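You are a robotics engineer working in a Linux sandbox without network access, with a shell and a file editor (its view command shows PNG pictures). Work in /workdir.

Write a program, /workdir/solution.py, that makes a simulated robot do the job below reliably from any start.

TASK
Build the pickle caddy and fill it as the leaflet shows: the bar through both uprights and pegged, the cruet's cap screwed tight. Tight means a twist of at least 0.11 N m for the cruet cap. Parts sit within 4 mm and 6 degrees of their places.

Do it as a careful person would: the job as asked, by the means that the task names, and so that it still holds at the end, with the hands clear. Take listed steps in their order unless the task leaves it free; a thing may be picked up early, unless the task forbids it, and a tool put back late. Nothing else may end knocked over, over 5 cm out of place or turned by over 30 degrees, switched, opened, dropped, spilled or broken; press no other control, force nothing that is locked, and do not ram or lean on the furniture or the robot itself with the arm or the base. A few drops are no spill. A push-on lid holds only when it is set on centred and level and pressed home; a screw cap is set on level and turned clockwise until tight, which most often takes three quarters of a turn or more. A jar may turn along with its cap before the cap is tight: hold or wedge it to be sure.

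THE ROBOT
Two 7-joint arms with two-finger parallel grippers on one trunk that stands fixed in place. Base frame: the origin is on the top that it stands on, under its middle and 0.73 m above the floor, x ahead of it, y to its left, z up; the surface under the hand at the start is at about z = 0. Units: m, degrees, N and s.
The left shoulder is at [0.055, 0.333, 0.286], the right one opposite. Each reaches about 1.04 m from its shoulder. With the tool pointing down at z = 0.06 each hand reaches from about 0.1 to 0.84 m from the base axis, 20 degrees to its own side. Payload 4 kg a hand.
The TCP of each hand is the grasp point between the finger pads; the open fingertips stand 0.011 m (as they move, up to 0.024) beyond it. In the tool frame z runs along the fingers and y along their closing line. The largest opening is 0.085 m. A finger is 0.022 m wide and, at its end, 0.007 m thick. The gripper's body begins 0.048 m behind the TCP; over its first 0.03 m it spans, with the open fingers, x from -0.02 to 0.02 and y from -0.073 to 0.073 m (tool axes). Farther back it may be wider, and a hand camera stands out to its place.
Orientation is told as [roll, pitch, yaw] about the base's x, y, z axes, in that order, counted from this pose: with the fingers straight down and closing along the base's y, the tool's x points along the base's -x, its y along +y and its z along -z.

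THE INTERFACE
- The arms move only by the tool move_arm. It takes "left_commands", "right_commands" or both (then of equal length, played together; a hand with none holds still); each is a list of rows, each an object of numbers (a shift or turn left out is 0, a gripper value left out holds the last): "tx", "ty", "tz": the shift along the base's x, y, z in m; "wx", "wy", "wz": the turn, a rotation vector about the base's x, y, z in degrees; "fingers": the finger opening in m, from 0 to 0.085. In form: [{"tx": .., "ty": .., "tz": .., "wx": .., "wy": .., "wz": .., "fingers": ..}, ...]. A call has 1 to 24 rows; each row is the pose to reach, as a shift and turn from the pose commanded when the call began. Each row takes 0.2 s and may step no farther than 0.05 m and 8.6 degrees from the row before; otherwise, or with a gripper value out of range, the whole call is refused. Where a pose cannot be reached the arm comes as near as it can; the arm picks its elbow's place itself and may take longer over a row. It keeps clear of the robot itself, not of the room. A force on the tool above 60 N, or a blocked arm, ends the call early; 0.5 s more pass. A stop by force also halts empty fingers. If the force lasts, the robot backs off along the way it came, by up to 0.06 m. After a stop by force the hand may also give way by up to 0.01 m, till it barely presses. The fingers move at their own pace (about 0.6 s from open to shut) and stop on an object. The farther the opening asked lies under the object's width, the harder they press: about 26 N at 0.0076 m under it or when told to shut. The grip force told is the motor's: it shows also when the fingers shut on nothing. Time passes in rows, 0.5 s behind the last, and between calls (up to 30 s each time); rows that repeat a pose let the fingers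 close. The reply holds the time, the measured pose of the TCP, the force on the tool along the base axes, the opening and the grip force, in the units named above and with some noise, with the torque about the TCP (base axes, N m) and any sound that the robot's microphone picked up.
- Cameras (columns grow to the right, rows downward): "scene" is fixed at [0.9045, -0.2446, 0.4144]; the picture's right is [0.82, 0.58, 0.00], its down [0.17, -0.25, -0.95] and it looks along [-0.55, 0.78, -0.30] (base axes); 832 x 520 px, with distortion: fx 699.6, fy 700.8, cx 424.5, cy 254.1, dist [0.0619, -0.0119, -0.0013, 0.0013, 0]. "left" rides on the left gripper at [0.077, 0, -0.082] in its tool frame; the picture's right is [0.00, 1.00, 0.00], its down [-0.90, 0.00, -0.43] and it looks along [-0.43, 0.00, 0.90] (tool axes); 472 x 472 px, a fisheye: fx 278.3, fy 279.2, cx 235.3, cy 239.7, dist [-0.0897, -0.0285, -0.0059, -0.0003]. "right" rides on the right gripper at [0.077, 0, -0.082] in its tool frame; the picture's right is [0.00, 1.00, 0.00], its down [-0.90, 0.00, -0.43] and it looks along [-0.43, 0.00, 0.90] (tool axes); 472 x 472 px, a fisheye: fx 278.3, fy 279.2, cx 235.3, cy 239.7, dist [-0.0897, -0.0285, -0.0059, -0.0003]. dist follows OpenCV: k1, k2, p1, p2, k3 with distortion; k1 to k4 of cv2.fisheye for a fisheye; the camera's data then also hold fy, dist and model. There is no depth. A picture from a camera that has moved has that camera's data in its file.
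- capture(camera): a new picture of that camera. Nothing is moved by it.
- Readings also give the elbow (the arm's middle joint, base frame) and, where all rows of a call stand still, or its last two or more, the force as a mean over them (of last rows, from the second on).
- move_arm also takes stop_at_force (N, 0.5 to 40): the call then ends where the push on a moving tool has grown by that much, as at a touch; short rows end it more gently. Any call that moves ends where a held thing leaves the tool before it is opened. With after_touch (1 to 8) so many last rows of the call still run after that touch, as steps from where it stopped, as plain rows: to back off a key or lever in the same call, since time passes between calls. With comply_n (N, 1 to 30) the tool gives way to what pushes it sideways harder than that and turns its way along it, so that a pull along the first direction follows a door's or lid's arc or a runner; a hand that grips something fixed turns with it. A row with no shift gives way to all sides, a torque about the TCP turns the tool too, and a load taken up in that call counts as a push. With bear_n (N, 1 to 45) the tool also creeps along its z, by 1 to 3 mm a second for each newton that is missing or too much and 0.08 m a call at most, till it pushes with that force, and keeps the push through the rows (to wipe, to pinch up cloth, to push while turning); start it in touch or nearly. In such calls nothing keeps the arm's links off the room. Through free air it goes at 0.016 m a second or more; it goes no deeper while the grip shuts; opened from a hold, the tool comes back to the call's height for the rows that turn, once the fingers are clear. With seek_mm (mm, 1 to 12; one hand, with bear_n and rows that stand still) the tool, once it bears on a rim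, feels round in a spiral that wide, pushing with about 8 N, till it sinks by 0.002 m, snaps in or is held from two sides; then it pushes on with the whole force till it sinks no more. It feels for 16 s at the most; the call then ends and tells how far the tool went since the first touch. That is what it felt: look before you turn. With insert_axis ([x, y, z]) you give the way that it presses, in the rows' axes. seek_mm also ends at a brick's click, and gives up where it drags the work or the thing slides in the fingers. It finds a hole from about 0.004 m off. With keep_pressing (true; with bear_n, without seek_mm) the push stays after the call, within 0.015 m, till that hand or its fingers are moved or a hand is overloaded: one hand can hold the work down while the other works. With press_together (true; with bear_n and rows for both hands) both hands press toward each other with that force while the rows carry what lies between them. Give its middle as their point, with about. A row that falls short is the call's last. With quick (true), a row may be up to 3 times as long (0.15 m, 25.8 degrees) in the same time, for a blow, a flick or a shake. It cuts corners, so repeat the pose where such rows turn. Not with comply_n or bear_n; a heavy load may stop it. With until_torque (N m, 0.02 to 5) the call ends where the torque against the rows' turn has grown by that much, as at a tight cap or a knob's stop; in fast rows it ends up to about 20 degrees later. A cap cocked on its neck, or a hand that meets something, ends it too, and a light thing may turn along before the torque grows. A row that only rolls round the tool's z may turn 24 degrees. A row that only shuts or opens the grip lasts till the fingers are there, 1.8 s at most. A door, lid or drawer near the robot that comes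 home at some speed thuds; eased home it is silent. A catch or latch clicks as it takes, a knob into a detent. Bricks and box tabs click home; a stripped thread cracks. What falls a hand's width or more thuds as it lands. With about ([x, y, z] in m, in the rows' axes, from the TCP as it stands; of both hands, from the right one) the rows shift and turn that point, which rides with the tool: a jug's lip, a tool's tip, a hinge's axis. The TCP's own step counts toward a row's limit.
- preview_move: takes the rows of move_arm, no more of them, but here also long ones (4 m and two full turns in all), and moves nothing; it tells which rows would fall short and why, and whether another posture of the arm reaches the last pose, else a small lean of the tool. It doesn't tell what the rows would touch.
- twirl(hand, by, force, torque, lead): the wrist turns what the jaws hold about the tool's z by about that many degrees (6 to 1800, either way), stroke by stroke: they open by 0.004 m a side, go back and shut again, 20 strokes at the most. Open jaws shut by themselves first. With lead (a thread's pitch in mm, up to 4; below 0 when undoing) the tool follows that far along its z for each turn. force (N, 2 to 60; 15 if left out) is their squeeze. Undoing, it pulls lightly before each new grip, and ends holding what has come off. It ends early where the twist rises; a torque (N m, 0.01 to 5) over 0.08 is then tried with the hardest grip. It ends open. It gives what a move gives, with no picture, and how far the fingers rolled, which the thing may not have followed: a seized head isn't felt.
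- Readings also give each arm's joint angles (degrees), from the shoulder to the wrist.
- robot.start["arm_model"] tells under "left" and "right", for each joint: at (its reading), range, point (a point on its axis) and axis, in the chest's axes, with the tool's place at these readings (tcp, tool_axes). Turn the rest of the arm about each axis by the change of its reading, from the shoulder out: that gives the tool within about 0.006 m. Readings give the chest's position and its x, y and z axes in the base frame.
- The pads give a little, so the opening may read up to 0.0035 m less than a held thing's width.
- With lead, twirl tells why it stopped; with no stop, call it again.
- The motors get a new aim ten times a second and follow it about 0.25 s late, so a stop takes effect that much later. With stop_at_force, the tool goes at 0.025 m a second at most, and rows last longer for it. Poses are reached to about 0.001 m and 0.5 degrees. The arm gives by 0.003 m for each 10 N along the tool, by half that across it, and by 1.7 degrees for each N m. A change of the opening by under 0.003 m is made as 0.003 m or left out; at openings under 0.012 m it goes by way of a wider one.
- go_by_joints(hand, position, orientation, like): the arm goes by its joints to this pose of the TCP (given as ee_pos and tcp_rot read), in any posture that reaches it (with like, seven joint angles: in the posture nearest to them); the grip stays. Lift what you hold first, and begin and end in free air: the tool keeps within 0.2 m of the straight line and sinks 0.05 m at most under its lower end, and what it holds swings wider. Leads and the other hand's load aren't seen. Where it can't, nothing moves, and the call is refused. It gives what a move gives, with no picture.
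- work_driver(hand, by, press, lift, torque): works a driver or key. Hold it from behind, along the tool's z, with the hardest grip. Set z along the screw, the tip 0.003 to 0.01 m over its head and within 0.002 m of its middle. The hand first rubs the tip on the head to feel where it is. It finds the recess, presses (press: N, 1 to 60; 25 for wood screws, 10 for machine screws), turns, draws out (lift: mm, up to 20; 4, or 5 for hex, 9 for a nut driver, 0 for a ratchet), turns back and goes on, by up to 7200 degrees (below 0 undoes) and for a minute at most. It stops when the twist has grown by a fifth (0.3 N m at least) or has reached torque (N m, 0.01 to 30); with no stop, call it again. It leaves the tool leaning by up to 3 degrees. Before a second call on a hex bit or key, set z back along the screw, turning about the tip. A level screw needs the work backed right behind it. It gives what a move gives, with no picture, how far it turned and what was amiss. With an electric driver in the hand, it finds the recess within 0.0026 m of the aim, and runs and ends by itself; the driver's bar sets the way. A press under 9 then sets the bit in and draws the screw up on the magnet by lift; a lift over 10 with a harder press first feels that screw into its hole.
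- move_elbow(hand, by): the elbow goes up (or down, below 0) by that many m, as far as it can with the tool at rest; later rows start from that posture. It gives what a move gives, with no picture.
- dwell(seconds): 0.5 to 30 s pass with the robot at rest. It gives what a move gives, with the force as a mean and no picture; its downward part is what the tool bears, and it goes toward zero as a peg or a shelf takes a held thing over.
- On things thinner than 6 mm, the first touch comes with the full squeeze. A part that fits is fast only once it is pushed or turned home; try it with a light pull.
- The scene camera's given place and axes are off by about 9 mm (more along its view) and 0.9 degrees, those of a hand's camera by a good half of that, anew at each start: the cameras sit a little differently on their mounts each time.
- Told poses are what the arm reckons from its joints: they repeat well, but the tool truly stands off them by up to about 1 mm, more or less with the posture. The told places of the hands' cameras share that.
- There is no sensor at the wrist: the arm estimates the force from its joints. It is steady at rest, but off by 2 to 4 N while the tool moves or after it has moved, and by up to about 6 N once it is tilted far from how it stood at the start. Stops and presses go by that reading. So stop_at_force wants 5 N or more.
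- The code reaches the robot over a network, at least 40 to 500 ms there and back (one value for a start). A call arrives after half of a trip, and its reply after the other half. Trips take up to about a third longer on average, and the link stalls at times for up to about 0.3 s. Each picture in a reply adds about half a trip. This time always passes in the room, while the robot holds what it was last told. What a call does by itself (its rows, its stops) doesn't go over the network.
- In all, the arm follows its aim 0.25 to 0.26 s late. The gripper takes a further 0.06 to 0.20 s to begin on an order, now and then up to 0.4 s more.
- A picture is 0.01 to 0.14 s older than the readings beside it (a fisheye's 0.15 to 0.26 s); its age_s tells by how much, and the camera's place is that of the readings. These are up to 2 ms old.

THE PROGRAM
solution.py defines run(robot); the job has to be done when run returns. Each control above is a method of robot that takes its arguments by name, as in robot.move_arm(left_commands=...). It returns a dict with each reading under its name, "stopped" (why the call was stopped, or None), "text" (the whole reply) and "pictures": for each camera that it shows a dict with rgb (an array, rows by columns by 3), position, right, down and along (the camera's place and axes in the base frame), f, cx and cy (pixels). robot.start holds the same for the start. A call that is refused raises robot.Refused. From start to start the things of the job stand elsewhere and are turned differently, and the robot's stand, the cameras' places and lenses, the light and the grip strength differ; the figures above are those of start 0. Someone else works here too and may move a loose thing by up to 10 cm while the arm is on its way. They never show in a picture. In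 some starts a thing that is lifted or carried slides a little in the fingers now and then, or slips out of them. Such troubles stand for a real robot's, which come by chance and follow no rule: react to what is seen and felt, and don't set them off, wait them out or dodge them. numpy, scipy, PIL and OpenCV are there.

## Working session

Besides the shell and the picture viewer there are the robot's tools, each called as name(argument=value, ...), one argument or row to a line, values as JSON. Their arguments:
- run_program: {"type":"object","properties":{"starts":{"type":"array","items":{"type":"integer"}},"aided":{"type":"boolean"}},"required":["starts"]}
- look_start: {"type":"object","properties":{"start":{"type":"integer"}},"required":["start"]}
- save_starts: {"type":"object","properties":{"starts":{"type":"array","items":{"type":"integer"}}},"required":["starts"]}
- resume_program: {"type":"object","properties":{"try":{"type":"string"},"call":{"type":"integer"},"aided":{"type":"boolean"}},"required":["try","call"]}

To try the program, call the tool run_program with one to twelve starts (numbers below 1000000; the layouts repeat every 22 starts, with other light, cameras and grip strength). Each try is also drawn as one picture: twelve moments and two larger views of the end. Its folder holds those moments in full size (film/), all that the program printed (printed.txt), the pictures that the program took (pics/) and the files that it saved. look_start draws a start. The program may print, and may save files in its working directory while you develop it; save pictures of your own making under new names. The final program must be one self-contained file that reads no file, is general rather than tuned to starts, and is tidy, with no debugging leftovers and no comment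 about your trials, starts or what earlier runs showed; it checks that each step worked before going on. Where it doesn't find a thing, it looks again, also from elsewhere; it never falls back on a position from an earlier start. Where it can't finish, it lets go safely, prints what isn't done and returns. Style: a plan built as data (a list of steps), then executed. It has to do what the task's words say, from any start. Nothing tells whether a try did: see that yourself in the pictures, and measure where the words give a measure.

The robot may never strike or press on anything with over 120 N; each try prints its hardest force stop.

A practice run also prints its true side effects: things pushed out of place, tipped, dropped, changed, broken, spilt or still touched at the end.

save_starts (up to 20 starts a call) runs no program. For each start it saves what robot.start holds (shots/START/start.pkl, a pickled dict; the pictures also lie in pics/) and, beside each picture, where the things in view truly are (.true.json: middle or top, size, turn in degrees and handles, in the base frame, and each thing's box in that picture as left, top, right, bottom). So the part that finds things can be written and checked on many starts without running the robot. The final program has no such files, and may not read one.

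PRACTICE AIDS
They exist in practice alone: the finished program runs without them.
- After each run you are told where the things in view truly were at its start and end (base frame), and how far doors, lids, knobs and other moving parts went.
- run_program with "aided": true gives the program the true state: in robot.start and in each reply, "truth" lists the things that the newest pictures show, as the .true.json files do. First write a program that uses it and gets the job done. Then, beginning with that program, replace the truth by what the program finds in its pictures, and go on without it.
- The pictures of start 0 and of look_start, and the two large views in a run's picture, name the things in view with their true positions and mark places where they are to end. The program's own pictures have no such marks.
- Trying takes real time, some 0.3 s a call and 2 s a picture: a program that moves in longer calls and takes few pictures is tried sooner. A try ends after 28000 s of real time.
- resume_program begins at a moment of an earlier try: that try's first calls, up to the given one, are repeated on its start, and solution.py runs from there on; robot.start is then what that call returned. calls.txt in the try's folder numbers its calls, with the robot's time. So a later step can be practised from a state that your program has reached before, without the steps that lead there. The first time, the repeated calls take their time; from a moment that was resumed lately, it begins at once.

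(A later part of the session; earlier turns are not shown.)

```bash
cd /workdir; cat src/20_parts.py src/35_fit.py
```

```text
# ---------------------------------------------------------------- the parts (sizes in mm)

BOARD_TOP = 12 * MM
WELLS = {"cruet": (-36, 36, 23.7, 6), "shaker": (36, 36, 17.7, 6),
         "white crock": (-36, -35, 28.7, 6), "blue crock": (36, -35, 28.7, 6)}
SLOT_X, PEG_X, WINDOW_Z = 88, 100, 124.5

BASE = Blocks([(-105, 105, -75, 75, 0, 24)],
              [(x - 5.3, x + 5.3, -18.3, 18.3, 6, 30) for x in (-SLOT_X, SLOT_X)], list(WELLS.values()))
UPRIGHT = Blocks([(-5, 5, -28, 28, 18, 146), (-5, 5, -18, 18, 0, 18)],
                 [(-9, 9, -8.5, 8.5, WINDOW_Z - 8.5, WINDOW_Z + 8.5)])
PEG = Blocks([(-3.5, 3.5, -12, 12, 22, 52), (-3.5, 3.5, -3.5, 3.5, 0, 22)])
BAR = Blocks([(-122, 122, -8, 8, -8, 8), (-125, 125, -6.3, 6.3, -6.3, 6.3)],
             [(x - 4.1, x + 4.1, -4.1, 4.1, -12, 12) for x in (-PEG_X, PEG_X)])
CROCK = Lathe([(0, 0), (28, 0), (28, 52), (24.5, 52), (24.5, 30), (0, 30)])
LID = Lathe([(0, 0), (24.5, 0), (24.5, 6), (28, 7.3), (28, 8.5), (14, 12), (7.8, 12), (7.8, 22), (6.2, 26), (0, 26)])
CRUET = Lathe([(0, 0), (23, 0), (23, 50), (14, 60), (10.6, 60), (10.6, 74), (8, 74), (8, 73), (0, 73)])
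CAP = Lathe([(0, 12), (12, 12), (12, 0), (16, 0), (16, 14), (14, 17), (9, 19), (3.5, 20), (2.5, 28), (0, 28)])
SHAKER = Lathe([(0, 0), (17, 0), (17, 49.5), (17.3, 49.5), (17.3, 52.5), (17, 52.5), (17, 78), (13, 78),
                (13, 80), (0, 80)])
TABLE = Blocks([(-3000, 0, -1500, 1500, -30, 0)], outlined=False)
BOARD = Blocks([(-150, 150, -360, 360, 0, 12)])
LEAFLET = Blocks([(-328, 0, -210, 210, -2, 0)])
LEAFLET_SLOPE = 54 * DEG
LEAFLET_STAND = Blocks([(-328, 0, -210, 210, -190, 0)])
COLUMN = Lathe([(0, 0), (50, 0), (50, 330), (0, 330)])
RACKS = {UPRIGHT: Blocks([(-11, 11, -24, 24, 0, 16)], [(-5.5, 5.5, -18.5, 18.5, -9, 30)]),
         PEG: Blocks([(-9, 9, -9, 9, 0, 18)], [(-4, 4, -4, 4, -9, 30)])}

# Spots whose paint tells which way round a part lies: the point, the way it faces, and the paint.
MARKS = {SHAKER: [((x, y, z), facing, paint) for x, y in ((9, 0), (-9, 0), (0, 9), (0, -9), (0, 0))
                  for z, facing, paint in ((80, Z, "red"), (0, -Z, "yellow dark"))],
         BAR: [(x * X + 8 * facing, facing, paint) for x in (-PEG_X, PEG_X)
               for facing, paint in ((Z, "dark"), (-Z, "dark"), (Y, "teak"), (-Y, "teak"))]}


@dataclass(eq=False)
class Thing:
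    """Something in the room, with the pose at which it is believed to be."""
    name: str
    solid: Solid
    paint: str = None
    pose: np.ndarray = None

    @property
    def centre(self):
        return carry(self.pose, self.solid.middle)

    @property
    def skin(self):
        return carry(self.pose, self.solid.skin)

    def distance(self, points):
        return self.solid.distance(local(self.pose, points))

    def at(self, pose):
        return Thing(self.name, self.solid, self.paint, pose)


PARTS = {"base": (BASE, "wood"), "upright 1": (UPRIGHT, "wood"), "upright 2": (UPRIGHT, "wood"),
         "bar": (BAR, "teak"), "shaker": (SHAKER, "yellow red"), "cruet": (CRUET, "brown"),
         "blue crock": (CROCK, "blue red"), "blue lid": (LID, "blue"),
         "white crock": (CROCK, "cream white"), "white lid": (LID, "white"),
         "peg 1": (PEG, "red"), "peg 2": (PEG, "red"), "cap": (CAP, "red")}


# ---------------------------------------------------------------- the hand (tool axes, mm)

CAMERA_PLACE = np.array([77, 0, -82]) * MM


def fingertip(opening):
    """How far the fingertips stand beyond the TCP."""
    return np.sqrt((57 * MM) ** 2 - (opening / 2 - 4.9 * MM) ** 2) - 32.3 * MM


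def hand_boxes(opening):
    """The hand as boxes: first the two pads and the two fingers, then links, body, cameras and wrist."""
    half, tip = opening / 2 / MM, fingertip(opening) / MM
    knuckle_y, knuckle_z = np.interp(half, (0, 25, 42.5), (63, 69, 69)), np.interp(half, (0, 42.5), (-63, -92))
    one_side = [(-11, 11, half, half + 7, tip - 38, tip), (-11, 11, half + 7, half + 13, tip - 38, tip - 5),
                (-15, 15, half + 1, half + 20, tip - 45, tip - 36), (-15, 15, half + 1, half + 33, tip - 54, tip - 42)]
    for t in (0.17, 0.5, 0.83):
        z = tip - 50 + t * (knuckle_z - tip + 50)
        outer = half + 33 + min(1, t + 0.17) * (knuckle_y - half - 33)
        inner = max(0, half + 1 - (t + 0.17) * half * 1.1)
        one_side.append((-19, 19, inner, max(outer, half + 33), z - 9, z + 9))
    both = [b for x0, x1, y0, y1, z0, z1 in one_side for b in ((x0, x1, y0, y1, z0, z1), (x0, x1, -y1, -y0, z0, z1))]
    return both + [(-17, 17, -30, 30, -100, -48), (-36, 36, -38, 38, -165, -98), (-56, -30, -20, 20, -122, -82),
                   (62, 98, -14, 14, -118, -82), (35, 76, -46, 46, -168, -130), (-44, 44, -44, 44, -250, -165),
                   (-60, 60, -60, 60, -370, -250)]


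# ---------------------------------------------------------------- fitting shapes to pictures

MOST_SWELL = 0.8


class Outline:
    """The edges of a thing that one view should show."""

    def __init__(self, view, thing, others=()):
        self.view, self.thing = view, thing
        eye = local(thing.pose, view.eye)
        pixel = norm(eye - thing.solid.middle) / view.focal[0]
        points, tangents = thing.solid.edges(eye, max(MM, 2 * pixel, thing.solid.radius / 70))
        for things, margin in (([], 0), ([thing], 0), (view.hand, 1.2 * MM), (others, 0.5 * MM + pixel)):
            placed = carry(thing.pose, points)
            keep = ~view.hidden(placed, things, margin) if things else view.shows(view.pixels(placed))
            points, tangents = points[keep], tangents[keep]
        sight = unit(points - eye)
        across = np.cross(tangents, sight)
        keep = norm(across) > 0.25
        self.points, sight, across = points[keep], sight[keep], unit(across[keep])
        ahead, behind = (thing.solid.cuts(self.points + side * 1.5 * pixel * across, sight, -1, 1) for side in (1, -1))
        self.rim = ahead != behind
        self.outward = np.where((ahead & ~behind)[:, None], -across, across)
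        self.swell = 0.0

    def __len__(self):
        return len(self.points)

    def search(self, reach):
        """Looks for each point's edge within so many pixels; keeps its place and how clear it is."""
        view, pose = self.view, self.thing.pose
        pixels = view.pixels(carry(pose, self.points))
        self.normals = unit(view.pixels(carry(pose, self.points + MM * self.outward)) - pixels)
        pixels = pixels + self.swell * self.rim[:, None] * self.normals
        steps = np.arange(-reach - 3, reach + 3.1, 0.5)
        lines = pixels[:, None] + steps[:, None] * self.normals[:, None]
        beside = self.normals[:, None, ::-1] * (0.8, -0.8)
        shades = (sample(view.shades, lines + beside) + sample(view.shades, lines - beside)) / 2
        slope = norm(shades[:, 2:] - shades[:, :-2])
        strength = slope[:, 5:-5]
        peaks = (strength >= slope[:, 4:-6]) & (strength > slope[:, 6:-4])
        paint = sample(view.paint(self.thing.paint), lines)
        within, beyond = (paint[:, :-12] + paint[:, 2:-10]) / 2, (paint[:, 12:] + paint[:, 10:-2]) / 2
        suits = np.where(self.rim[:, None], within * (1 - 0.55 * beyond), 0.7 * np.maximum(within, beyond))
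        clear = peaks * strength ** 2 / (strength ** 2 + 0.025 ** 2) * (0.2 + 0.8 * suits)
        favour = (0.6 + 0.4 * strength / (strength + 0.1)) * np.exp(-0.7 * (steps[6:-6] / reach) ** 2)
        rows, chosen = np.arange(len(self)), np.argmax(clear * favour, axis=1)
        a, b, c = (slope[rows, chosen + 5 + k] for k in (-1, 0, 1))
        self.offsets = steps[chosen + 6] + 0.25 * np.clip((c - a) / np.maximum(2 * b - a - c, 1e-9), -2, 2)
        self.found = pixels + self.offsets[:, None] * self.normals
        self.clear = clear[rows, chosen]

    def equations(self, spread_px):
        """Weighted misses, and how they change with the thing's pose, its rim's swell and the camera's mount."""
        view, camera = self.view, self.view.pose
        placed = carry(self.thing.pose, self.points)
        seen = local(camera, placed)
        pixels = view.lens_pixels(seen)
        slopes = np.stack([np.sum((view.lens_pixels(seen + 1e-5 * axis) - pixels) * self.normals, axis=1) / 1e-5
                           for axis in (X, Y, Z)], axis=1)
        misses = np.sum((self.found - pixels) * self.normals, axis=1) - self.swell * self.rim
        weights = np.sqrt(self.clear / (1 + (misses / spread_px) ** 2) ** 2)
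        outer = slopes @ camera[:3, :3].T
        changes = np.c_[outer, np.cross(placed - self.thing.centre, outer), self.rim, -slopes, -np.cross(seen, slopes)]
        return weights * misses, weights[:, None] * changes


@dataclass
class Belief:
    """How far a thing may lie from a pose: shifts (mm) of its middle or of a pivot, and turns (degrees)."""
    pose: np.ndarray
    shifts: tuple = (20, 20, 20)
    turns: tuple = (30, 30, 30)
    axes: np.ndarray = field(default_factory=lambda: np.eye(3))
    pivot: np.ndarray = None

    def equations(self, thing):
        pivot = carry(self.pose, thing.solid.middle) if self.pivot is None else self.pivot
        moved = carry(thing.pose, local(self.pose, pivot))
        misses = np.r_[pivot - moved, turn_vector(self.pose[:3, :3] @ thing.pose[:3, :3].T)]
        changes = np.eye(6)
        changes[:3, 3:] = np.cross(np.eye(3), moved - thing.centre).T
        leeway = np.r_[np.multiply(self.shifts, MM), np.multiply(self.turns, DEG)]
        weights = np.kron(np.eye(2), self.axes.T) / leeway[:, None]
        return weights @ misses, weights @ changes


def fit(thing, views, belief=None, others=(), reaches=(6, 4, 2.5, 2), mount=None):
    """Moves the thing (and the mount, if given) till its edges lie on those in the views.

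    Glare makes a bright thing look a little larger than it is, so its rim may swell or shrink.
    """
    belief, swell = belief or Belief(thing.pose), 0.0
    for number, reach in enumerate(reaches):
        if number == 0 or reaches[number - 1] > 2.6:
            outlines = [o for o in (Outline(view, thing, others) for view in views) if len(o) > 3]
        for outline in outlines:
            outline.swell = swell
            outline.search(reach)
        for _ in range(2):
            misses, changes = belief.equations(thing)
            equations = [(misses, np.c_[changes, np.zeros((6, 7))]), ([-swell * reach], reach * np.eye(13)[6:7])]
            equations += [outline.equations(0.45 * reach) for outline in outlines]
            if mount is not None:
                leeway = np.repeat([5 * MM, DEG], 3)
                equations.append((-np.r_[mount.offset[:3, 3], turn_vector(mount.offset[:3, :3])] / leeway,
                                  np.eye(13)[7:] / leeway[:, None]))
            misses, changes = (np.concatenate(part) for part in zip(*equations))
            step = np.linalg.lstsq(changes[:, :7 if mount is None else 13], misses, rcond=None)[0]
            thing.pose = shifted(turned(thing.pose, turn(step[3:6]), thing.centre), step[:3])
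            swell = float(np.clip(swell + step[6], -MOST_SWELL, MOST_SWELL))
            for outline in outlines:
                outline.swell = swell
            if mount is not None:
                mount.offset = mount.offset @ frame(step[7:10], turn(step[10:]))
    return agreement(outlines)


def best(results):
    """Of results that begin with a score, the one that scores highest."""
    return max(results, key=lambda result: result[0])


def agreement(outlines):
    """The share of the outlines' points that lie on a fitting edge; inner edges count less."""
    met, total = 0.0, 8.0
    for outline in outlines:
        outline.search(2)
        weights = np.where(outline.rim, 1.0, 0.35)
        met += np.sum(weights * np.minimum(outline.clear / 0.55, 1) * np.exp(-(outline.offsets / 1.1) ** 2))
        total += weights.sum()
    return met / total


def marks_facing(thing, eye):
    """The thing's marks that face the eye: where each is, its paint, and how squarely it faces."""
    marks = [(carry(thing.pose, np.multiply(point, MM)), thing.pose[:3, :3] @ facing, paint)
             for point, facing, paint in MARKS.get(thing.solid, ())]
    marks = [(point, paint, facing @ unit(eye - point)) for point, facing, paint in marks]
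    return [mark for mark in marks if mark[2] > 0.3]


def wrong_marks(thing, views, others):
    """The share of the thing's marks in sight that do not show their paint."""
    wrong, total = 0.0, 0.1
    for view in views:
        for point, paint, squareness in marks_facing(thing, view.eye):
            pixel = view.pixels(point[None])
            if view.shows(pixel)[0] and not view.hidden(point[None], view.hand + others, MM)[0]:
                wrong += squareness ** 2 * (1 - sample(view.paint(paint), pixel)[0])
                total += squareness ** 2
    return wrong / total
```

```bash
cd /workdir; cat src/60_work.py
```

```text
# ---------------------------------------------------------------- looking, taking and leaving

WORK_AREA = np.array([[0.03, 0.06], [0.68, 1.24]])
SURVEY = [frame((x, y, z), tool_axes(yaw * DEG, lean * DEG * X)) for x, y, z, yaw, lean in (
    (0.30, 0.85, 0.28, -10, 0), (0.33, 0.62, 0.28, -20, 0), (0.33, 0.40, 0.28, -90, 0),
    (0.34, 0.22, 0.28, -110, 0), (0.37, 0.40, 0.28, -180, 0), (0.36, 0.64, 0.28, -180, 0),
    (0.34, 0.86, 0.28, -180, 0), (0.28, 0.95, 0.26, -260, 15))]
SEARCH_ORDER = ("upright 1", "upright 2", "bar", "shaker", "cruet", "blue lid", "blue crock", "white crock",
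                "white lid", "cap", "peg 1", "peg 2")
GLIMPSED, SEEN, WELL_SEEN = 0.2, 0.42, 0.62
HELPER_PARKED = frame((0.40, 0.22, 0.33), tool_axes(0))
HELPER_POSTURE = [18, 7, 0, 95, 0, 78, 162]
CRAMPED, HELPER_REACH = 0.135, 0.79


def overlooks(point):
    """Tool poses from which the camera looks down on the point from three sides."""
    turns = [tool_axes(heading(point - SHOULDER) - np.pi + roll * DEG) for roll in (-110, -5, 100)]
    return [frame(point - 0.05 * axes[:, 0] + 0.22 * Z, axes) for axes in turns]


class Worker(Hand):
    """The left hand with its camera, what it knows of the room, and the right hand as its helper."""

    def __init__(self, robot):
        super().__init__(robot, "left")
        self.robot, self.mount, self.helper = robot, Mount(), Hand(robot, "right")
        self.things = {"table": Thing("table", TABLE, pose=frame(2 * X)),
                       "column": Thing("column", COLUMN, pose=frame(SHOULDER * (1, 1, 0))),
                       "right column": Thing("column", COLUMN, pose=frame(SHOULDER * (1, -1, 0)))}
        self.strays, self.failed_takes = set(), []

    @property
    def base(self):
        return self.things["base"]

    def note_seat(self, thing):
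        """Remembers where the thing sits on the base, so that it moves along with the base."""
        self.seats[thing.name] = inverse(self.base.pose) @ thing.pose

    def note_rack(self, thing):
        """Remembers the rack that the thing stands in, if it does."""
        if thing.solid in RACKS and tilt_of(thing.pose) < 10 * DEG and thing.pose[2, 3] < BOARD_TOP + 3 * MM:
            place = frame((*thing.pose[:2, 3], BOARD_TOP), turn(heading(thing.pose[:3, 0]) * Z))
            self.things[f"rack of {thing.name}"] = Thing("rack", RACKS[thing.solid], pose=place)

    # ---- looking

    def look(self):
        """Takes a picture, and notes which loose parts it does not show where they were."""
        self.arm.rest()
        self.follow()
        picture = self.robot.capture(camera="left")["pictures"]["left"]
        view = View(picture, self.arm.pose, self.arm.opening, self.mount)
        loose = [thing for thing in self.others(self.load) if thing.name in set(SEARCH_ORDER) - set(self.seats)]
        self.strays.update(thing.name for thing in loose if missing(thing, view, self.others(thing)))
        return view

    def look_from(self, tools):
        views = []
        for tool in tools:
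            self.travel(tool)
            views.append(self.look())
        return views

    def look_at(self, thing):
        return self.look_from(viewpoints(thing, self.others(thing), self.arm.opening, self.arm.pose))

    def area(self, around=None, reach=140 * MM):
        """The part of the table that is worth searching, all of it or about a point."""
        area = np.minimum(WORK_AREA, (self.things["table"].pose[0, 3], np.inf))
        return area if around is None else np.clip(around[:2] + [[-reach], [reach]], *area)

    def find(self, thing, views, area, enough, count=3):
        """Searches the area for the thing and keeps its pose if it fits well enough."""
        results = search(thing, views, self.others(thing), area, count)
        if not results or results[0][0] < enough:
            return False
        thing.pose = results[0][1]
        self.things[thing.name] = thing
        return True

    def learn_mount(self, base, views):
        """Fits the base and the camera's mount together, from several first guesses at the mount."""
        def trial(x, y):
            seen, self.mount.offset = base.at(base.pose), frame((x * MM, y * MM, 0))
            score = fit(seen, views, at_rest(seen), (), (14, 10, 7, 5, 3, 2, 2), self.mount)
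            return score, seen.pose, self.mount.offset

        _, base.pose, self.mount.offset = best(trial(x, y) for x in (0, -8, 8) for y in (0, -8, 8))

    def survey(self):
        """Looks over the table, learns how the camera sits, and finds the board and the parts."""
        self.helper.move(HELPER_PARKED)
        self.arm.set_opening(WIDE_OPEN)
        views = self.look_from(SURVEY)
        board, base = Thing("board", BOARD, "black"), Thing("base", *PARTS["base"])
        if not all(self.find(thing, views, self.area(), 0.05, 1) for thing in (board, base)):
            raise Trouble("the board and the base are not to be seen")
        close = self.look_from(overlooks(base.centre))
        self.learn_mount(base, close)
        base.pose = match(base, close, [board])[1]
        views += close
        board.pose = match(board, views, [base])[1]
        self.things["table"].pose = frame(table_edge(views, board) * X)
        self.things["leaflet"] = Thing("leaflet", LEAFLET_STAND, pose=leaflet_pose(views, board))
        for name in SEARCH_ORDER:
            thing = Thing(name, *PARTS[name])
            if self.find(thing, views, self.area(), GLIMPSED):
                self.note_rack(thing)
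        fit(base, views, at_rest(base), self.others(base), (4, 3, 2, 2), self.mount)

    def locate(self, thing, views):
        """Fits the thing in close views: where it was believed to be, or else nearby."""
        def likelier(plain, odd):
            """An odd pose has to differ from a plain one, and to fit much better."""
            skin = thing.solid.skin
            apart = norm(carry(aligned(thing.at(plain[1]), odd[1]), skin) - carry(plain[1], skin)).max()
            return odd if apart > 2.5 * MM and odd[0] > max(plain[0] + 0.15, SEEN) else plain

        def distance(pose):
            return norm(thing.at(pose).centre - thing.centre)

        others, loose = self.others(thing), thing.at(thing.pose)
        loose_score = fit(loose, views, Belief(thing.pose, (4, 4, 4), (6, 6, 6)), others)
        loose_score -= 0.25 * wrong_marks(loose, views, others)
        score, pose = likelier(match(thing, views, others), (loose_score, loose.pose))
        if score < WELL_SEEN:
            results = [(score, pose)] + search(thing, views, others, self.area(thing.centre), 2, True)
            if norm(thing.centre - self.base.centre) < 0.25:
                results += search_base(thing, views, others, self.base)
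            score, pose = max(results, key=lambda found: found[0] - 0.7 * distance(found[1]))
        if score < WELL_SEEN:
            score, pose = likelier((score, pose), tumbled(thing.at(pose), views, others))
        if score >= GLIMPSED:
            thing.pose = pose
        return score

    def inspect(self, name):
        """Finds a part from close by, if need be after a search of the whole table; gives the views."""
        thing = self.things.get(name) or Thing(name, *PARTS[name])
        for attempt in range(4):
            if thing.pose is None or attempt == 2:
                self.travel(SURVEY[0], WIDE_OPEN)
                if not self.find(thing, self.look_from(SURVEY), self.area(), GLIMPSED, 5):
                    break
            believed, views = thing.centre, self.look_at(thing)
            if views and self.locate(thing, views) >= SEEN and norm(thing.centre - believed) < 40 * MM:
                self.strays.discard(name)
                return views
        raise Trouble(f"the {name} is not to be seen")

    def find_strays(self):
        """Looks for the parts that have left their places, so that the hand keeps clear of them."""
        for name in sorted(self.strays - set(self.seats)):
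            thing = self.things[name]
            views = self.look_at(thing)
            if views:
                self.locate(thing, views)
        self.strays.clear()

    def see_base(self, views):
        """Fits the base anew, and with it all that has been put into it; tells whether it was seen."""
        base, others = self.base, self.others(self.base)

        def trial(shift, yaw):
            thing = base.at(shifted(turned(base.pose, turn(yaw * DEG * Z), base.centre), shift))
            return fit(thing, views, at_rest(thing), others, (7, 4, 2.5, 2)), thing.pose

        score, pose = trial(0, 0)
        if score < 0.72:
            nearby = [trial(8 * MM * level(way), yaw) for way in spread(0, 2 * np.pi, 61 * DEG) for yaw in (-3, 3)]
            nearby += [trial(way * along * MM * base.pose[:3, 0], 0) for along in range(8, 48, 7) for way in (-1, 1)]
            score, pose = best([(score, pose)] + nearby)
        if score >= 0.45:
            self.move_base(pose)
        return score >= 0.45

    def move_base(self, pose):
        self.base.pose = pose
        for name, seat in self.seats.items():
            if self.things[name] is not self.load:
                self.things[name].pose = pose @ seat

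    def find_base(self):
        """Rises and looks down on the base, searching round about if it has gone; gives the views."""
        base = self.base
        self.move(shifted(self.arm.pose, max(0.24 - self.arm.pose[2, 3], 0) * Z), 25 * MM)
        views = self.look_from(overlooks(base.centre))
        if not self.see_base(views):
            others = [other for other in self.others(base) if other.name not in self.seats]
            for _, pose in search(base, views, others, self.area(base.centre, 250 * MM), 1):
                self.move_base(aligned(base, pose))
            if not self.see_base(views):
                raise Trouble("the base is not to be seen")
        return views

    def look_at_base(self):
        """A view that shows the base: from where the hand is, or else from above."""
        view = self.look()
        return view if self.see_base([view]) else self.find_base()[-1]

    def see_load(self, view):
        """Fits the load in the fingers; tells whether it was seen there. If not, it is taken to hang far down."""
        load, others, closing = self.load, self.others(self.load), view.tool[:3, 1]
        taken, across = view.tool @ self.as_taken, unit(np.cross(closing, Z))
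        pinch = carry(taken, np.multiply(self.grip.point, MM))
        axes = np.column_stack([across, closing, np.cross(across, closing)])

        def trial(slide, swung):
            thing = load.at(shifted(turned(taken, turn(swung * DEG * closing), pinch), -slide * MM * Z))
            shifts, turns = (0.03, 1, 3) if slide else (1, 1, 0.03), (0.03, 3 if swung else 0.03, 0.1)
            belief = Belief(thing.pose, shifts, turns, axes, pinch)
            return fit(thing, [view], belief, others, (5, 3, 2, 2)) - 0.1 * bool(slide) - 0.2 * bool(swung), thing.pose

        results = [trial(0, 0)]
        if best(results)[0] < 0.6:
            results += [trial(slide, 0) for slide in (3, 7, 11, 15, 19, 24)]
        if best(results)[0] < 0.35:
            results += [trial(slide, swung) for slide in (0, 4, 10) for swung in (-6, 6, -14, 14)]
        score, pose = best(results)
        seen = score > 0.25 or load.solid.round
        load.pose = pose if seen else shifted(taken, -35 * MM * Z)
        self.in_hand = inverse(view.tool) @ load.pose
        return seen

    def check_load(self, view):
        if not self.see_load(view):
            raise Trouble(f"the {self.load.name} hangs askew in the fingers")

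    # ---- taking and leaving

    def take(self, thing, hold, views):
        """Grips the thing as the hold says, after a last look from just above it."""
        on_thing, others, seen = inverse(thing.pose) @ hold.take, self.others(thing), thing.at(thing.pose)
        self.failed_takes.append(hold.take)
        self.travel(backed(hold.take, APPROACH), hold.grip.opening)
        view = self.look()
        if fit(seen, [view], at_rest(thing), others) < 0.25 or norm(seen.centre - thing.centre) > 3 * MM:
            self.failed_takes.pop()
            raise Trouble(f"the {thing.name} is no longer where it was")
        fit(thing, views + [view], at_rest(thing), others, (3, 2, 2))
        self.note_rack(thing)
        self.come_down(thing, thing.pose @ on_thing)
        self.close_on(thing, hold.grip)
        self.failed_takes.pop()

    def free_spots(self, thing, reach):
        """Spots on the board, within that reach of the right shoulder, with room for the thing; the handiest first."""
        board, half_width, offers = self.things["board"], min(thing.solid.high[:2].max(), 40 * MM), []
        others = [other for other in self.others(thing) if other.solid not in (BOARD, TABLE)]
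        for x, y in itertools.product(spread(-0.12, 0.11, 20 * MM), spread(-0.33, 0.33, 20 * MM)):
            spot = carry(board.pose, np.array([x, y, BOARD_TOP]))
            room = gaps(spot + np.outer((15, 50, 100), Z) * MM, others, 0.1).min() - half_width
            cost = strain(frame(spot + 50 * MM * Z, tool_axes(heading(spot - SHOULDER) - np.pi)))
            if room > 15 * MM and cost < np.inf and norm(spot[:2] - SHOULDER[:2] * (1, -1)) < reach:
                offers.append((2 * cost - 30 * min(room, 60 * MM) + 2 * norm(spot - thing.centre), spot))
        spots = []
        for _, spot in sorted(offers, key=lambda offer: offer[0]):
            if len(spots) < 5 and all(norm(spot - other) > 70 * MM for other in spots):
                spots.append(spot)
        return spots

    def better_rests(self, thing, reach=np.inf):
        """Poses on the board from which the thing is easier to take, the best kind first."""
        solid, spots = thing.solid, self.free_spots(thing, reach)
        if solid.round:
            leaning = [[turn(tilt * DEG * level(way * DEG)) for way in range(45, 360, 90)] for tilt in (25, 38, 45)]
            lying = [swing(Z, level(way * DEG)) for way in (-135, -90, 180, -45, 135, 0)]
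            kinds = [[np.eye(3)], *leaning, lying] if solid in (LID, CAP) else [[np.eye(3)], lying]
        else:
            face = thing.pose[:3, 2 if solid is BAR else 0]
            flat = swing(face, np.copysign(1, face[2]) * Z) @ thing.pose[:3, :3]
            kinds = [[turn(yaw * Z) @ flat for yaw in np.radians([90, -90, 180, 0, 45, -45])]]
        board = self.things["board"]
        others = [other for other in self.others(thing) if other.solid not in (BOARD, TABLE)]
        for rotations, spot in itertools.product(kinds, spots):
            for pose in settled(solid, np.array(rotations), spot, [board]):
                if gaps(carry(pose, solid.skin), others).min() > 12 * MM:
                    yield pose

    def put_down(self, goal):
        self.see_load(self.look())
        super().put_down(goal)

    def get_help(self, thing):
        """Has the right hand bring the thing out into the open; tells whether it had a way to."""
        helper = self.helper
        helper.things = {name: other.at(mirrored(other.pose)) for name, other in self.things.items()}
        twin = helper.things[thing.name]
        goals = map(mirrored, self.better_rests(thing, HELPER_REACH))
        hold = find_hold(twin, goals, helper.others(twin), GRIPS[thing.solid], self.failed_takes)
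        if not hold:
            return False
        self.travel(SURVEY[0])
        helper.arm.take_posture(HELPER_PARKED, HELPER_POSTURE)
        self.failed_takes.append(hold.take)
        del helper.things["column"]  # it cannot be passed over, and the robot keeps the hand off it anyway
        try:
            helper.travel(backed(hold.take, APPROACH), hold.grip.opening)
            helper.arm.raise_elbow()
            helper.come_down(twin, hold.take)
            helper.close_on(twin, hold.grip)
            helper.carry_to(shifted(hold.leave, 25 * MM * Z))
            helper.put_down(hold.goal)
            self.failed_takes.pop()
        finally:
            helper.withdraw()
            helper.travel(HELPER_PARKED)
            thing.pose = mirrored(twin.pose)
        return True

    def set_right(self, thing, views, leads_on):
        """Takes a thing that lies awkwardly and sets it down in a pose that leads on, or at least in another."""
        def differs(pose):
            shift, angle = thing.at(pose).centre - thing.centre, angle_between(pose[:3, 2], thing.pose[:3, 2])
            return norm(shift) > 60 * MM or angle > 60 * DEG

        cramped = norm((thing.centre - SHOULDER)[:2]) < CRAMPED
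        if cramped and len(self.failed_takes) < 2 and self.get_help(thing):
            return
        rests = list(self.better_rests(thing))
        goals = itertools.chain(filter(leads_on, rests), filter(differs, rests))
        hold = find_hold(thing, goals, self.others(thing), GRIPS[thing.solid], self.failed_takes)
        if hold:
            self.take(thing, hold, views)
            self.carry_to(shifted(hold.leave, 25 * MM * Z))
            self.put_down(hold.goal)
        elif not self.get_help(thing):
            raise Trouble(f"the {thing.name} cannot be reached")

    def fetch(self, thing, views, goal, above):
        """Brings the part to that height above the goal. A round part is first stood up."""
        grips = GRIPS[thing.solid]

        def leads_on(pose):
            if thing.solid in (LID, CAP) or (thing.solid.round and tilt_of(pose) < DEG):
                return True
            target = frame((*thing.at(pose).centre[:2], BOARD_TOP)) if thing.solid.round else goal
            return find_hold(thing.at(pose), [target], self.others(thing), grips)

        for _ in range(4):
            hold, others = None, self.others(thing)
            if not thing.solid.round:
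                hold = find_hold(thing, [goal], others, grips, self.failed_takes)
            elif tilt_of(thing.pose) < 2 * DEG:
                hold = find_hold(thing, [goal], others, grips[:1], self.failed_takes, 0 if thing.solid is CAP else 20)
            if hold:
                self.take(thing, hold, views)
                self.carry_to(shifted(hold.leave, above * Z))
                return
            self.set_right(thing, views, leads_on)
            views = self.inspect(thing.name)
        raise Trouble(f"the {thing.name} could not be set right")
```

```bash
cd /workdir; cat src/58_hand.py; cat dev/load.py dev/show.py dev/sub.py
```

```text
# ---------------------------------------------------------------- a hand and its load

TOUCH = 7
SAG = 22 * MM  # the room that is left under a load, as it may slide down in the fingers


def aligned(thing, target):
    """The target pose, spun as far as the thing's symmetry allows toward how it is turned now."""
    if thing.solid.round:
        return frame(target[:3, 3], swing(thing.pose[:3, 2], target[:3, 2]) @ thing.pose[:3, :3])
    return min((target @ frame(rotation=turn(spin * Z)) for spin in (0, np.pi)),
               key=lambda pose: gap_between(pose, thing.pose)[1])


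class Hand:
    """An arm that moves among known things, and the load that it holds."""

    def __init__(self, robot, side):
        self.arm, self.things, self.seats = Arm(robot, side), {}, {}
        self.load = self.grip = self.in_hand = self.as_taken = self.taken_from = None

    @property
    def slide(self):
        """How far the load has slid down in the fingers."""
        return (self.arm.pose @ (self.as_taken - self.in_hand))[2, 3]

    def others(self, thing):
        return [other for other in self.things.values() if other is not thing]

    def follow(self):
        """Keeps the load's pose up with the hand, and notices when it has slipped out."""
        if self.load is None:
            return
        self.load.pose = self.arm.pose @ self.in_hand
        if self.arm.opening < (self.grip.width - 5) * MM:
            self.load.pose = landed(self.load, self.others(self.load))
            name, self.load = self.load.name, None
            raise Trouble(f"the {name} slipped out of the fingers")

    def move(self, goal, step=45 * MM, **options):
        """Goes straight to the goal; tells whether nothing stopped the hand."""
        finished = self.arm.move(goal, step, **options)
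        self.follow()
        return finished

    def travel(self, goal, opening=None):
        """Goes to the goal over whatever is in the way."""
        for _ in range(2):
            body = [hand_points(frame(), width) for width in {self.arm.opening, opening or self.arm.opening}]
            if self.load:
                load = carry(self.in_hand, self.load.solid.skin)
                body += [load, load - SAG * self.arm.pose[2, :3], load - SAG * goal[2, :3]]
            self.arm.play(rows_through(route(self.arm.pose, goal, np.vstack(body), self.others(self.load))), opening)
            self.follow()
            distance, angle = gap_between(self.arm.pose, goal)
            if distance < 4 * MM and angle < 3 * DEG:
                return
            if norm(self.arm.force) > 12:
                break
        raise Trouble("the hand did not get to its goal")

    def tool_for(self, target):
        """The tool's pose that has the load at the target."""
        return aligned(self.load, target) @ inverse(self.in_hand)

    def come_down(self, thing, tool):
        """Goes the last bit of the way to that pose on the thing, feeling for what may be in the way."""
        self.move(backed(tool, 0.8 * APPROACH))
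        self.move(tool, 5 * MM, stop_at_force=TOUCH + 1)
        if gap_between(self.arm.pose, tool)[0] > 3.5 * MM:
            raise Trouble(f"the hand was held up on its way to the {thing.name}")

    def close_on(self, thing, grip):
        self.arm.set_opening((grip.width - 8) * MM)
        if not -4.5 < self.arm.opening / MM - grip.width < 2.5:
            self.arm.set_opening(grip.opening)
            raise Trouble(f"the fingers did not close on the {thing.name} as they should")
        self.load, self.grip, self.taken_from = thing, grip, thing.pose
        self.in_hand = self.as_taken = inverse(self.arm.pose) @ thing.pose
        self.seats.pop(thing.name, None)

    def carry_to(self, tool):
        """Draws the load gently up and out of what it stands in, and brings it to that pose of the tool."""
        self.move(shifted(self.arm.pose, 24 * MM * Z), 6 * MM)
        self.travel(tool)

    def let_go(self, retreat=APPROACH):
        self.load = None
        self.arm.set_opening((self.grip.width + 9) * MM)
        goal = backed(self.arm.pose, retreat)
        if retreat and not self.move(goal, 15 * MM):
            self.move(goal, 15 * MM)

    def put_down(self, goal):
        """Lowers the load from just above the goal till it touches, and leaves it there."""
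        self.move(shifted(self.tool_for(goal), 20 * MM * Z), 10 * MM)
        self.move(shifted(self.tool_for(goal), -(6 * MM + self.slide) * Z), 2 * MM, stop_at_force=TOUCH)
        self.let_go()

    def press(self, force, poses):
        """Plays the poses while the tool bears down with that force."""
        self.arm.play(poses, bear_n=force, insert_axis=[0.0, 0.0, -1.0])
        self.follow()

    def ease_off(self):
        """Takes the push off the tool."""
        for _ in range(3):
            if self.arm.force[2] > 3.5:
                self.move(shifted(self.arm.pose, 0.3 * MM * self.arm.force[2] * Z))

    def recover(self):
        """Puts back whatever the hand still holds, and lifts the hand clear."""
        if not self.load:
            self.move(backed(self.arm.pose, 30 * MM), 15 * MM)
        elif self.load.name in self.seats:
            self.let_go()
        else:
            self.move(shifted(self.arm.pose, (25 * MM + self.slide) * Z), 8 * MM)
            self.travel(shifted(self.taken_from @ inverse(self.in_hand), 25 * MM * Z))
            self.put_down(self.taken_from)

    def withdraw(self):
        """Leaves the hand empty and clear of the work."""
        try:
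            self.recover()
        except Trouble:
            if self.load:
                self.move(shifted(self.arm.pose, -self.load.centre[2] * Z), 3 * MM, stop_at_force=TOUCH)
                self.let_go()
        self.move(shifted(self.arm.pose, max(0.28 - self.arm.pose[2, 3], 0) * Z), 25 * MM)
import glob,pickle,sys,json,time,os
sys.path.insert(0,'/workdir/dev')
from v import sheet,grid
exec(''.join(open(f).read() for f in sorted(glob.glob('/workdir/src/[0-9]*.py'))))
def tool_of(r,side='left'):
    return frame(r[side+'_ee_pos'],Rotation.from_euler('xyz',r[side+'_tcp_rot'],degrees=True).as_matrix()@np.diag([-1.,1,-1]))
TN={'caddy base':'base','white pickle crock':'white crock','blue pickle crock':'blue crock','soy cruet':'cruet','chilli shaker':'shaker','caddy upright':'upright','locking peg':'peg','carrying bar':'bar','white crock lid':'white lid','blue crock lid':'blue lid','cruet cap':'cap','pickle caddy leaflet':'leaflet','black board':'board'}
def truths(lists):
    T={}
    for L in lists:
        for t in L or []:
            if t['name'] in TN: T[(TN[t['name']],round(t['centre'][1],1) if TN[t['name']] in('upright','peg') else 0)]=t
    out={}
    for (n,_),t in sorted(T.items()):
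        if n in('upright','peg'): n=n+(' 2' if n+' 1' in out else ' 1')
        out[n]=t
    return out
def true_thing(n,t):
    s,p=PARTS[n]; R=turn(Z*t['yaw']*DEG)
    return Thing(n,s,p,frame(np.array(t['centre'])-R@s.middle,R))
def survey_data(s):
    d=pickle.load(open(glob.glob(f'/workdir/runs/007_start{s}/log.pkl')[0],'rb')); m=Mount()
    V=[View(l['pic'],tool_of(l['read']),l['read']['left_opening'],m) for l in d['log']]
    return V,m,truths([d['start']['truth']]+[l['truth'] for l in d['log']])
SURV=[1,2,3,4,6,7,9,10,11,12,13,17]
def draw(v,things,box=None,scale=4,others=True,focus=None):
    im=cv2.resize(v.rgb,None,fx=scale,fy=scale,interpolation=cv2.INTER_CUBIC)
    for t in things:
        o=Outline(v,t,[x for x in things if x is not t] if others else [])
        if len(o):
            for p,r in zip(v.pixels(carry(t.pose,o.points)),o.rim): cv2.circle(im,tuple(np.rint((p+0.5)*scale-0.5).astype(int)),1,(0,255,0) if r else (0,255,255),-1)
    if box:
        c=v.pixels(things[0].centre if focus is None else focus)*scale; h=box*scale//2
        im=cv2.copyMakeBorder(im,2*h,2*h,2*h,2*h,0); c=np.clip(c,-h,472*scale+h).astype(int)+2*h
        im=im[c[1]-h:c[1]+h,c[0]-h:c[0]+h]
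    return im
def calls(run):
    f=open(sorted(glob.glob(f'/workdir/runs/{run}*/calls.pkl'))[0],'rb'); out=[]
    while True:
        try: out.append(pickle.load(f))
        except Exception: return out
def run_views(run,m=None,cam='left'):
    m=m or Mount(); V={}; last=None
    for i,(n,kw,r) in enumerate(calls(run)):
        if isinstance(r,str): continue
        if 'left_ee_pos' in r: last=r
        if n=='capture' and kw['camera']==cam:
            V[i]=View(r['pictures'][cam],tool_of(last,cam),last[cam+'_opening'],m); V[i].truth=r.get('truth')
    return V,m
def states(run):
    f=open(sorted(glob.glob(f'/workdir/runs/{run}*/states.pkl'))[0],'rb'); out={}
    while True:
        try: k,v=pickle.load(f); out[k]=v
        except EOFError: return out
def things_of(st):
    out={}
    for k,(n,p) in st['things'].items():
        so,pa=PARTS[n] if n in PARTS else ({'table':TABLE,'column':COLUMN,'board':BOARD,'leaflet':LEAFLET_STAND}.get(n) or RACKS[PARTS[k[8:]][0]],'black')
        out[k]=Thing(n,so,pa,np.array(p))
    return out
class Run:
    def __init__(s,run):
        s.C=calls(run); s.S=states(run); s.m=Mount(); s.caps=[i for i,c in enumerate(s.C) if c[0]=='capture']; s.m.offset=s.S[s.caps[-1]]['mount']
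    def view(s,i):
        r=s.C[i][2]; last=s.C[i-1][2]; v=View(r['pictures']['left'],tool_of(last),last['left_opening'],s.m); v.truth=r.get('truth'); return v
    def things(s,i): return things_of(s.S[i])
    def after(s,i): return things_of(s.S[s.caps[min(s.caps.index(i)+1,len(s.caps)-1)]])
    def truth(s,i,t):
        c=[x for x in s.C[i][2].get('truth') or [] if TN.get(x['name'])==t.name.rstrip(' 12')]
        return min(c,key=lambda x:norm(t.centre-x['centre'])) if c else None
"""show.py RUN CALL[,CALL..] [names] [box]: pictures with the believed outlines -> /tmp/a.png"""
from load import *
R=Run(sys.argv[1]); ims=[]; names=sys.argv[3].split(',') if len(sys.argv)>3 and sys.argv[3] else None; box=int(sys.argv[4]) if len(sys.argv)>4 else None
ids=[int(x) for x in sys.argv[2].split(',')]
for i in ids:
    i=min(R.caps,key=lambda c:abs(c-i)); v=R.view(i); T=R.after(i) if os.environ.get('AFTER') else R.things(i)
    ts=[T[n] for n in names if n in T] if names else [t for k,t in T.items() if k in PARTS]
    sc=max(1,round(470/box)) if box else (2 if len(ids)<2 else 1)
    ims.append(draw(v,ts,box=box,scale=sc))
while len(ims)>3 and len(ims)%3: ims.append(0*ims[0])
cv2.imwrite('/tmp/a.png',np.vstack([np.hstack(ims[k:k+3]) for k in range(0,len(ims),3)])[...,::-1])
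def sub(p,*pairs):
    p='/workdir/src/'+p if '/' not in p else p
    s=open(p).read()
    for a,b in pairs:
        assert s.count(a)==1,(p,a,s.count(a))
        s=s.replace(a,b)
    open(p,'w').write(s)
```

```bash
cd /workdir/dev; export OMP_NUM_THREADS=1 OPENBLAS_NUM_THREADS=1; python3 show.py 030_start62 485,499,505,508,534,537 bar
```

```text
(no output)
```

View /tmp/a.png

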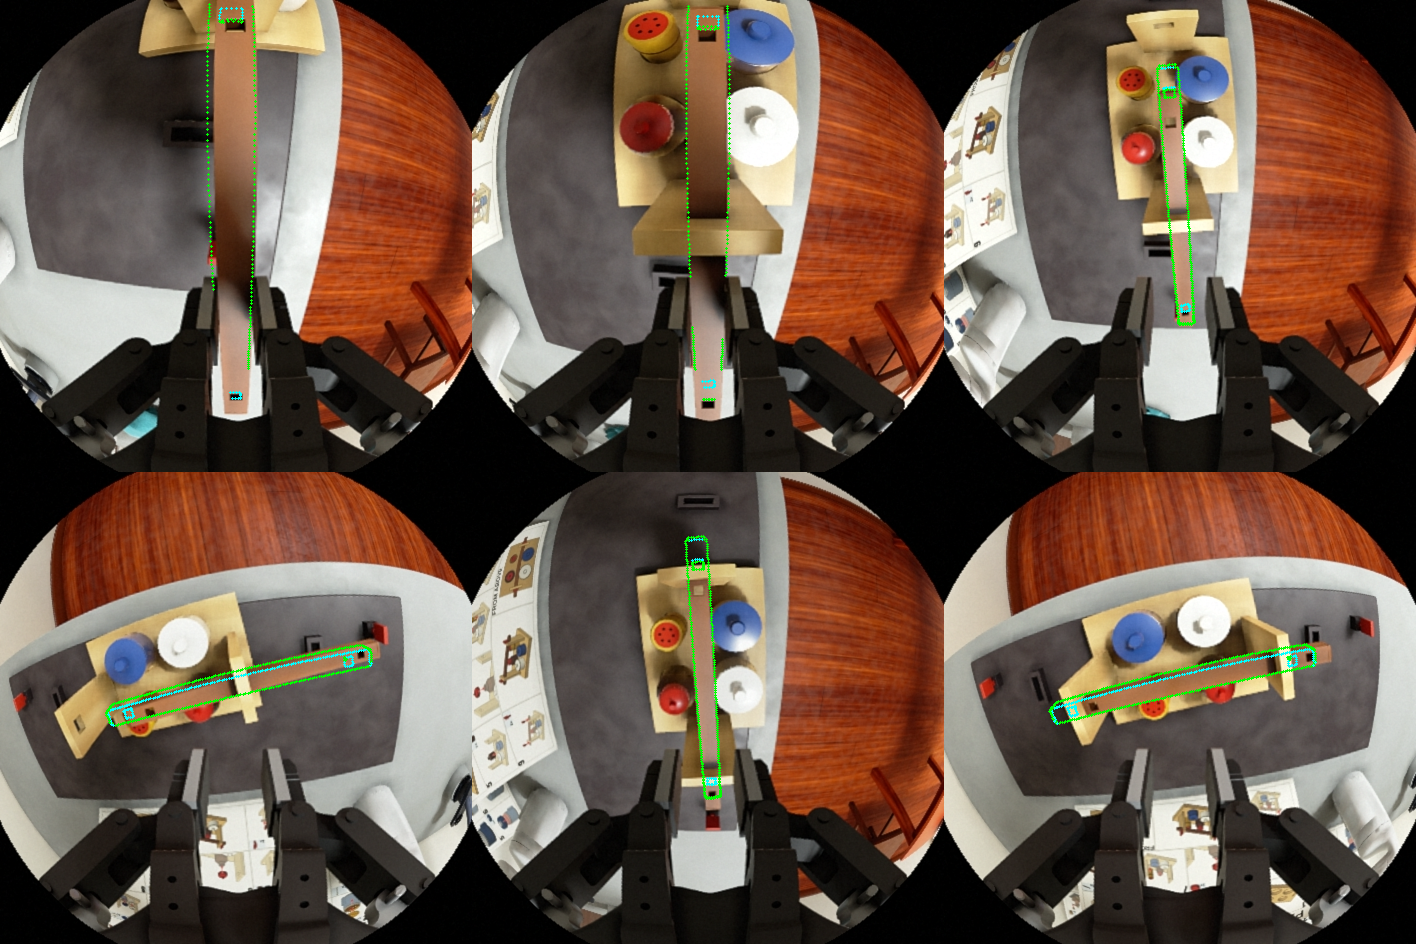

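```bash
cd /workdir/dev; export OMP_NUM_THREADS=1 OPENBLAS_NUM_THREADS=1; cat trace.py | head -120; ls ../runs | cut -c1-3 | sort | uniq -c | tail -12
```

```text
# ---- dev only: tracing
import pickle as _pk, time as _tm, traceback as _tb, os as _os
_TN={'caddy base':'base','white pickle crock':'white crock','blue pickle crock':'blue crock','soy cruet':'cruet','chilli shaker':'shaker','caddy upright':'upright','locking peg':'peg','carrying bar':'bar','white crock lid':'white lid','blue crock lid':'blue lid','cruet cap':'cap'}
def _r(v,k=1000,n=1): return '('+' '.join('%.*f'%(n,x*k) for x in v)+')'
class Rec:
    def __init__(s,robot):
        s.r=robot; s.start=robot.start; s.Refused=robot.Refused; s.f=open('log.txt','a'); s.p=open('calls.pkl','ab'); s.n=0; s.truth=[]; s.t=robot.start['t']; s.w=None; s.o=open('states.pkl','ab')
        _pk.dump(('start',{},robot.start),s.p)
    def say(s,*a): print(*a,file=s.f,flush=True)
    def __getattr__(s,name):
        def call(**kw):
            s.n+=1
            try: r=getattr(s.r,name)(**kw)
            except s.Refused as e:
                s.say('#%d'%s.n,name,'REFUSED',e); _pk.dump((name,kw,str(e)),s.p); raise
            _pk.dump((name,kw,r),s.p); s.p.flush()
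            if name=='capture':
                s.truth=r.get('truth') or []
                _pk.dump((s.n,_state(s.w)),s.o); s.o.flush()
            opt=' '.join('%s=%s'%(k[:6],np.round(v,3).tolist()) for k,v in kw.items() if not k.endswith('commands') and not isinstance(v,str) and k!='insert_axis')
            rows=kw.get('left_commands') or kw.get('right_commands') or []
            extra=[l for l in r['text'].split('\n') if l.strip() and not l.startswith(('left_','right_','t:','chest','left joints','right joints'))]
            if 'left_ee_pos' in r:
                s.t=r['t']; h='right' if 'right_commands' in kw else 'left'; extra=[l for l in extra if not l.startswith('stops so')]
                s.say('  #%d'%s.n,name[:4]+' R'*(h=='right'),len(rows),opt,'t%.0f'%r['t'],_r(r[h+'_ee_pos']),_r(r[h+'_tcp_rot'],1),'F'+_r(r[h+'_wrist_force'],1),'T'+_r(r[h+'_torque'],1,2),'op%.1f'%(r[h+'_opening']*1000),_r(r[h+'_joint angles'],1,0),extra or '')
            else: s.say('  #%d'%s.n,name[:4])
            return r
        return call
    def vs(s,t):
        if t.pose is None: return t.name+' none'
        out='%s %s T%.1f'%(t.name,_r(t.centre),tilt_of(t.pose)/DEG)
        c=[x for x in s.truth if _TN.get(x['name'])==t.name.rstrip(' 12')]
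        if c:
            x=min(c,key=lambda x:norm(t.centre-x['centre']))
            out+=' err%s trueT%d'%(_r(t.centre-x['centre']),x['tilt'])
            if not t.solid.round: out+=' yawerr%.1f'%(wrap(2*(heading(t.pose[:3,0])-x['yaw']*DEG))/2/DEG)
        return out
def _state(w):
    return dict(things={k:(t.name,t.pose) for k,t in w.things.items()},seats=w.seats,mount=w.mount.offset,taken_from=w.taken_from,load=w.load and w.load.name,grip=w.grip and tuple(w.grip.__dict__.values()),in_hand=w.in_hand)
def _restore(w,st):
    w.helper.arm.note(w.robot.start)
    for k,(n,p) in st['things'].items():
        so,pa=PARTS[n] if n in PARTS else ({'table':TABLE,'column':COLUMN,'board':BOARD,'leaflet':LEAFLET_STAND}.get(n) or RACKS[PARTS[k[8:]][0]],'black')
        w.things[k]=Thing(n,so,pa,np.array(p))
    w.seats={k:np.array(v) for k,v in st['seats'].items()}; w.mount.offset=np.array(st['mount'])
    w.taken_from=st.get('taken_from'); w.as_taken=st['in_hand'] and np.array(st['in_hand'])
    w.load=st['load'] and w.things[st['load']]; w.grip=st['grip'] and Grip(*st['grip']); w.in_hand=None if st['in_hand'] is None else np.array(st['in_hand'])
_SC=[]
_fit=fit
def fit(*a,**k):
    r=_fit(*a,**k); _SC.append(r); return r
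def _wrap(name,after=None,before=None):
    meth=hasattr(Worker,name); f=getattr(Worker,name) if meth else globals()[name]
    def g(w,*a,**k):
        R=w.robot; t0=_tm.process_time(); n0=len(_SC)
        if before: R.say(name.upper(),before(w,R,*a))
        r=f(w,*a,**k)
        if after: R.say(name.upper(),after(w,R,r,*a),'sc'+_r(_SC[n0:][-6:],100,0),'cpu%.0f'%(_tm.process_time()-t0))
        return r
    if meth: setattr(Worker,name,g)
    else: globals()[name]=g
_wrap('survey',lambda w,R,r:'\n    '.join(R.vs(t) for t in w.things.values() if t.name in PARTS or t.name in('table','leaflet','board')))
_wrap('locate',lambda w,R,r,t,v:'%.2f '%r+R.vs(t))
_wrap('take',lambda w,R,r,t,h,v:R.vs(t),lambda w,R,t,h,v:'%s cost%.1f grip%s tilt%.0f roll%.0f>%.0f'%(t.name,h.cost,np.round(h.grip.point).tolist(),180-tilt_of(h.take)/DEG,polar(h.take)[3]/DEG,polar(h.leave)[3]/DEG))
_wrap('see_base',lambda w,R,r,v:R.vs(w.base))
_wrap('see_load',lambda w,R,r,v:'%s slide%.1f '%(r,w.slide*1000)+R.vs(w.load)+' inhand'+_r(w.in_hand[:3,3])+_r(w.in_hand[:3,2],57.3))
_wrap('see_bar',lambda w,R,r,v,l:R.vs(w.things['bar'])+' seat'+_r(w.seats['bar'][:3,3]))
_wrap('find_resting_bar',lambda w,R,r:R.vs(w.things['bar'])+' seat'+_r(w.seats['bar'][:3,3]))
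_wrap('insert',lambda w,R,r,s:'height %.1f'%((w.load.pose[2,3]-s.seat(w)[2,3])*1000))
_wrap('is_seated',lambda w,R,r,s,v:str(r)+' '+R.vs(w.things[s.part]))
_wrap('find_base',None,lambda w,R:'')
_wrap('turn_cap',lambda w,R,r,s,a,*b:'twist %.3f angle %.0f '%(r,a/DEG)+str([(x['yaw'],x['centre'][2],x['tilt']) for x in R.truth if x['name'] in('cruet cap','soy cruet')]))
_wrap('enter_window',lambda w,R,r,d,f:'%s tip %.1f'%(r,tip_place(w,d)*1000))
_wrap('slide_bar',lambda w,R,r,d,f:'tip %.1f '%(tip_place(w,d)*1000)+R.vs(w.load))
_wrap('get_help',lambda w,R,r,t:str(r)+' '+R.vs(t))
_wrap('set_right',None,lambda w,R,t,v,*a:t.name)
_wrap('recover',None,lambda w,R:'')
_wrap('find_strays',None,lambda w,R:str(w.strays))
_carry_out=carry_out
def carry_out(w,step,*a):
    R=w.robot; R.say('==== STEP',step.part,'call',R.n,'t%.0f'%R.t); _pk.dump((('step',step.part,R.n),_state(w)),R.o); R.o.flush()
    ok=_carry_out(w,step,*a); R.say('==== DONE' if ok else '==== FAILED',step.part,'t%.0f'%R.t); return ok
_init=Worker.__init__
def _init2(w,robot): _init(w,robot); robot.w=w
Worker.__init__=_init2
_Tinit=Trouble.__init__
_ROBOT=[]
def _Tinit2(e,m): _Tinit(e,m); _ROBOT and _ROBOT[0].say('!!!! TROUBLE',m)
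Trouble.__init__=_Tinit2
_run=run
def _main(robot): _run(robot)
def run(robot):
    robot=Rec(robot); _ROBOT.append(robot)
    try: _main(robot)
    except Exception: robot.say(_tb.format_exc()); print(_tb.format_exc()[-600:])
    if robot.w: _pk.dump((('step','end',robot.n),_state(robot.w)),robot.o); robot.o.flush()
      1 019
      1 020
      1 021
      1 022
     12 023
     12 024
      1 025
     12 026
     12 027
     12 028
      1 029
     12 030
```

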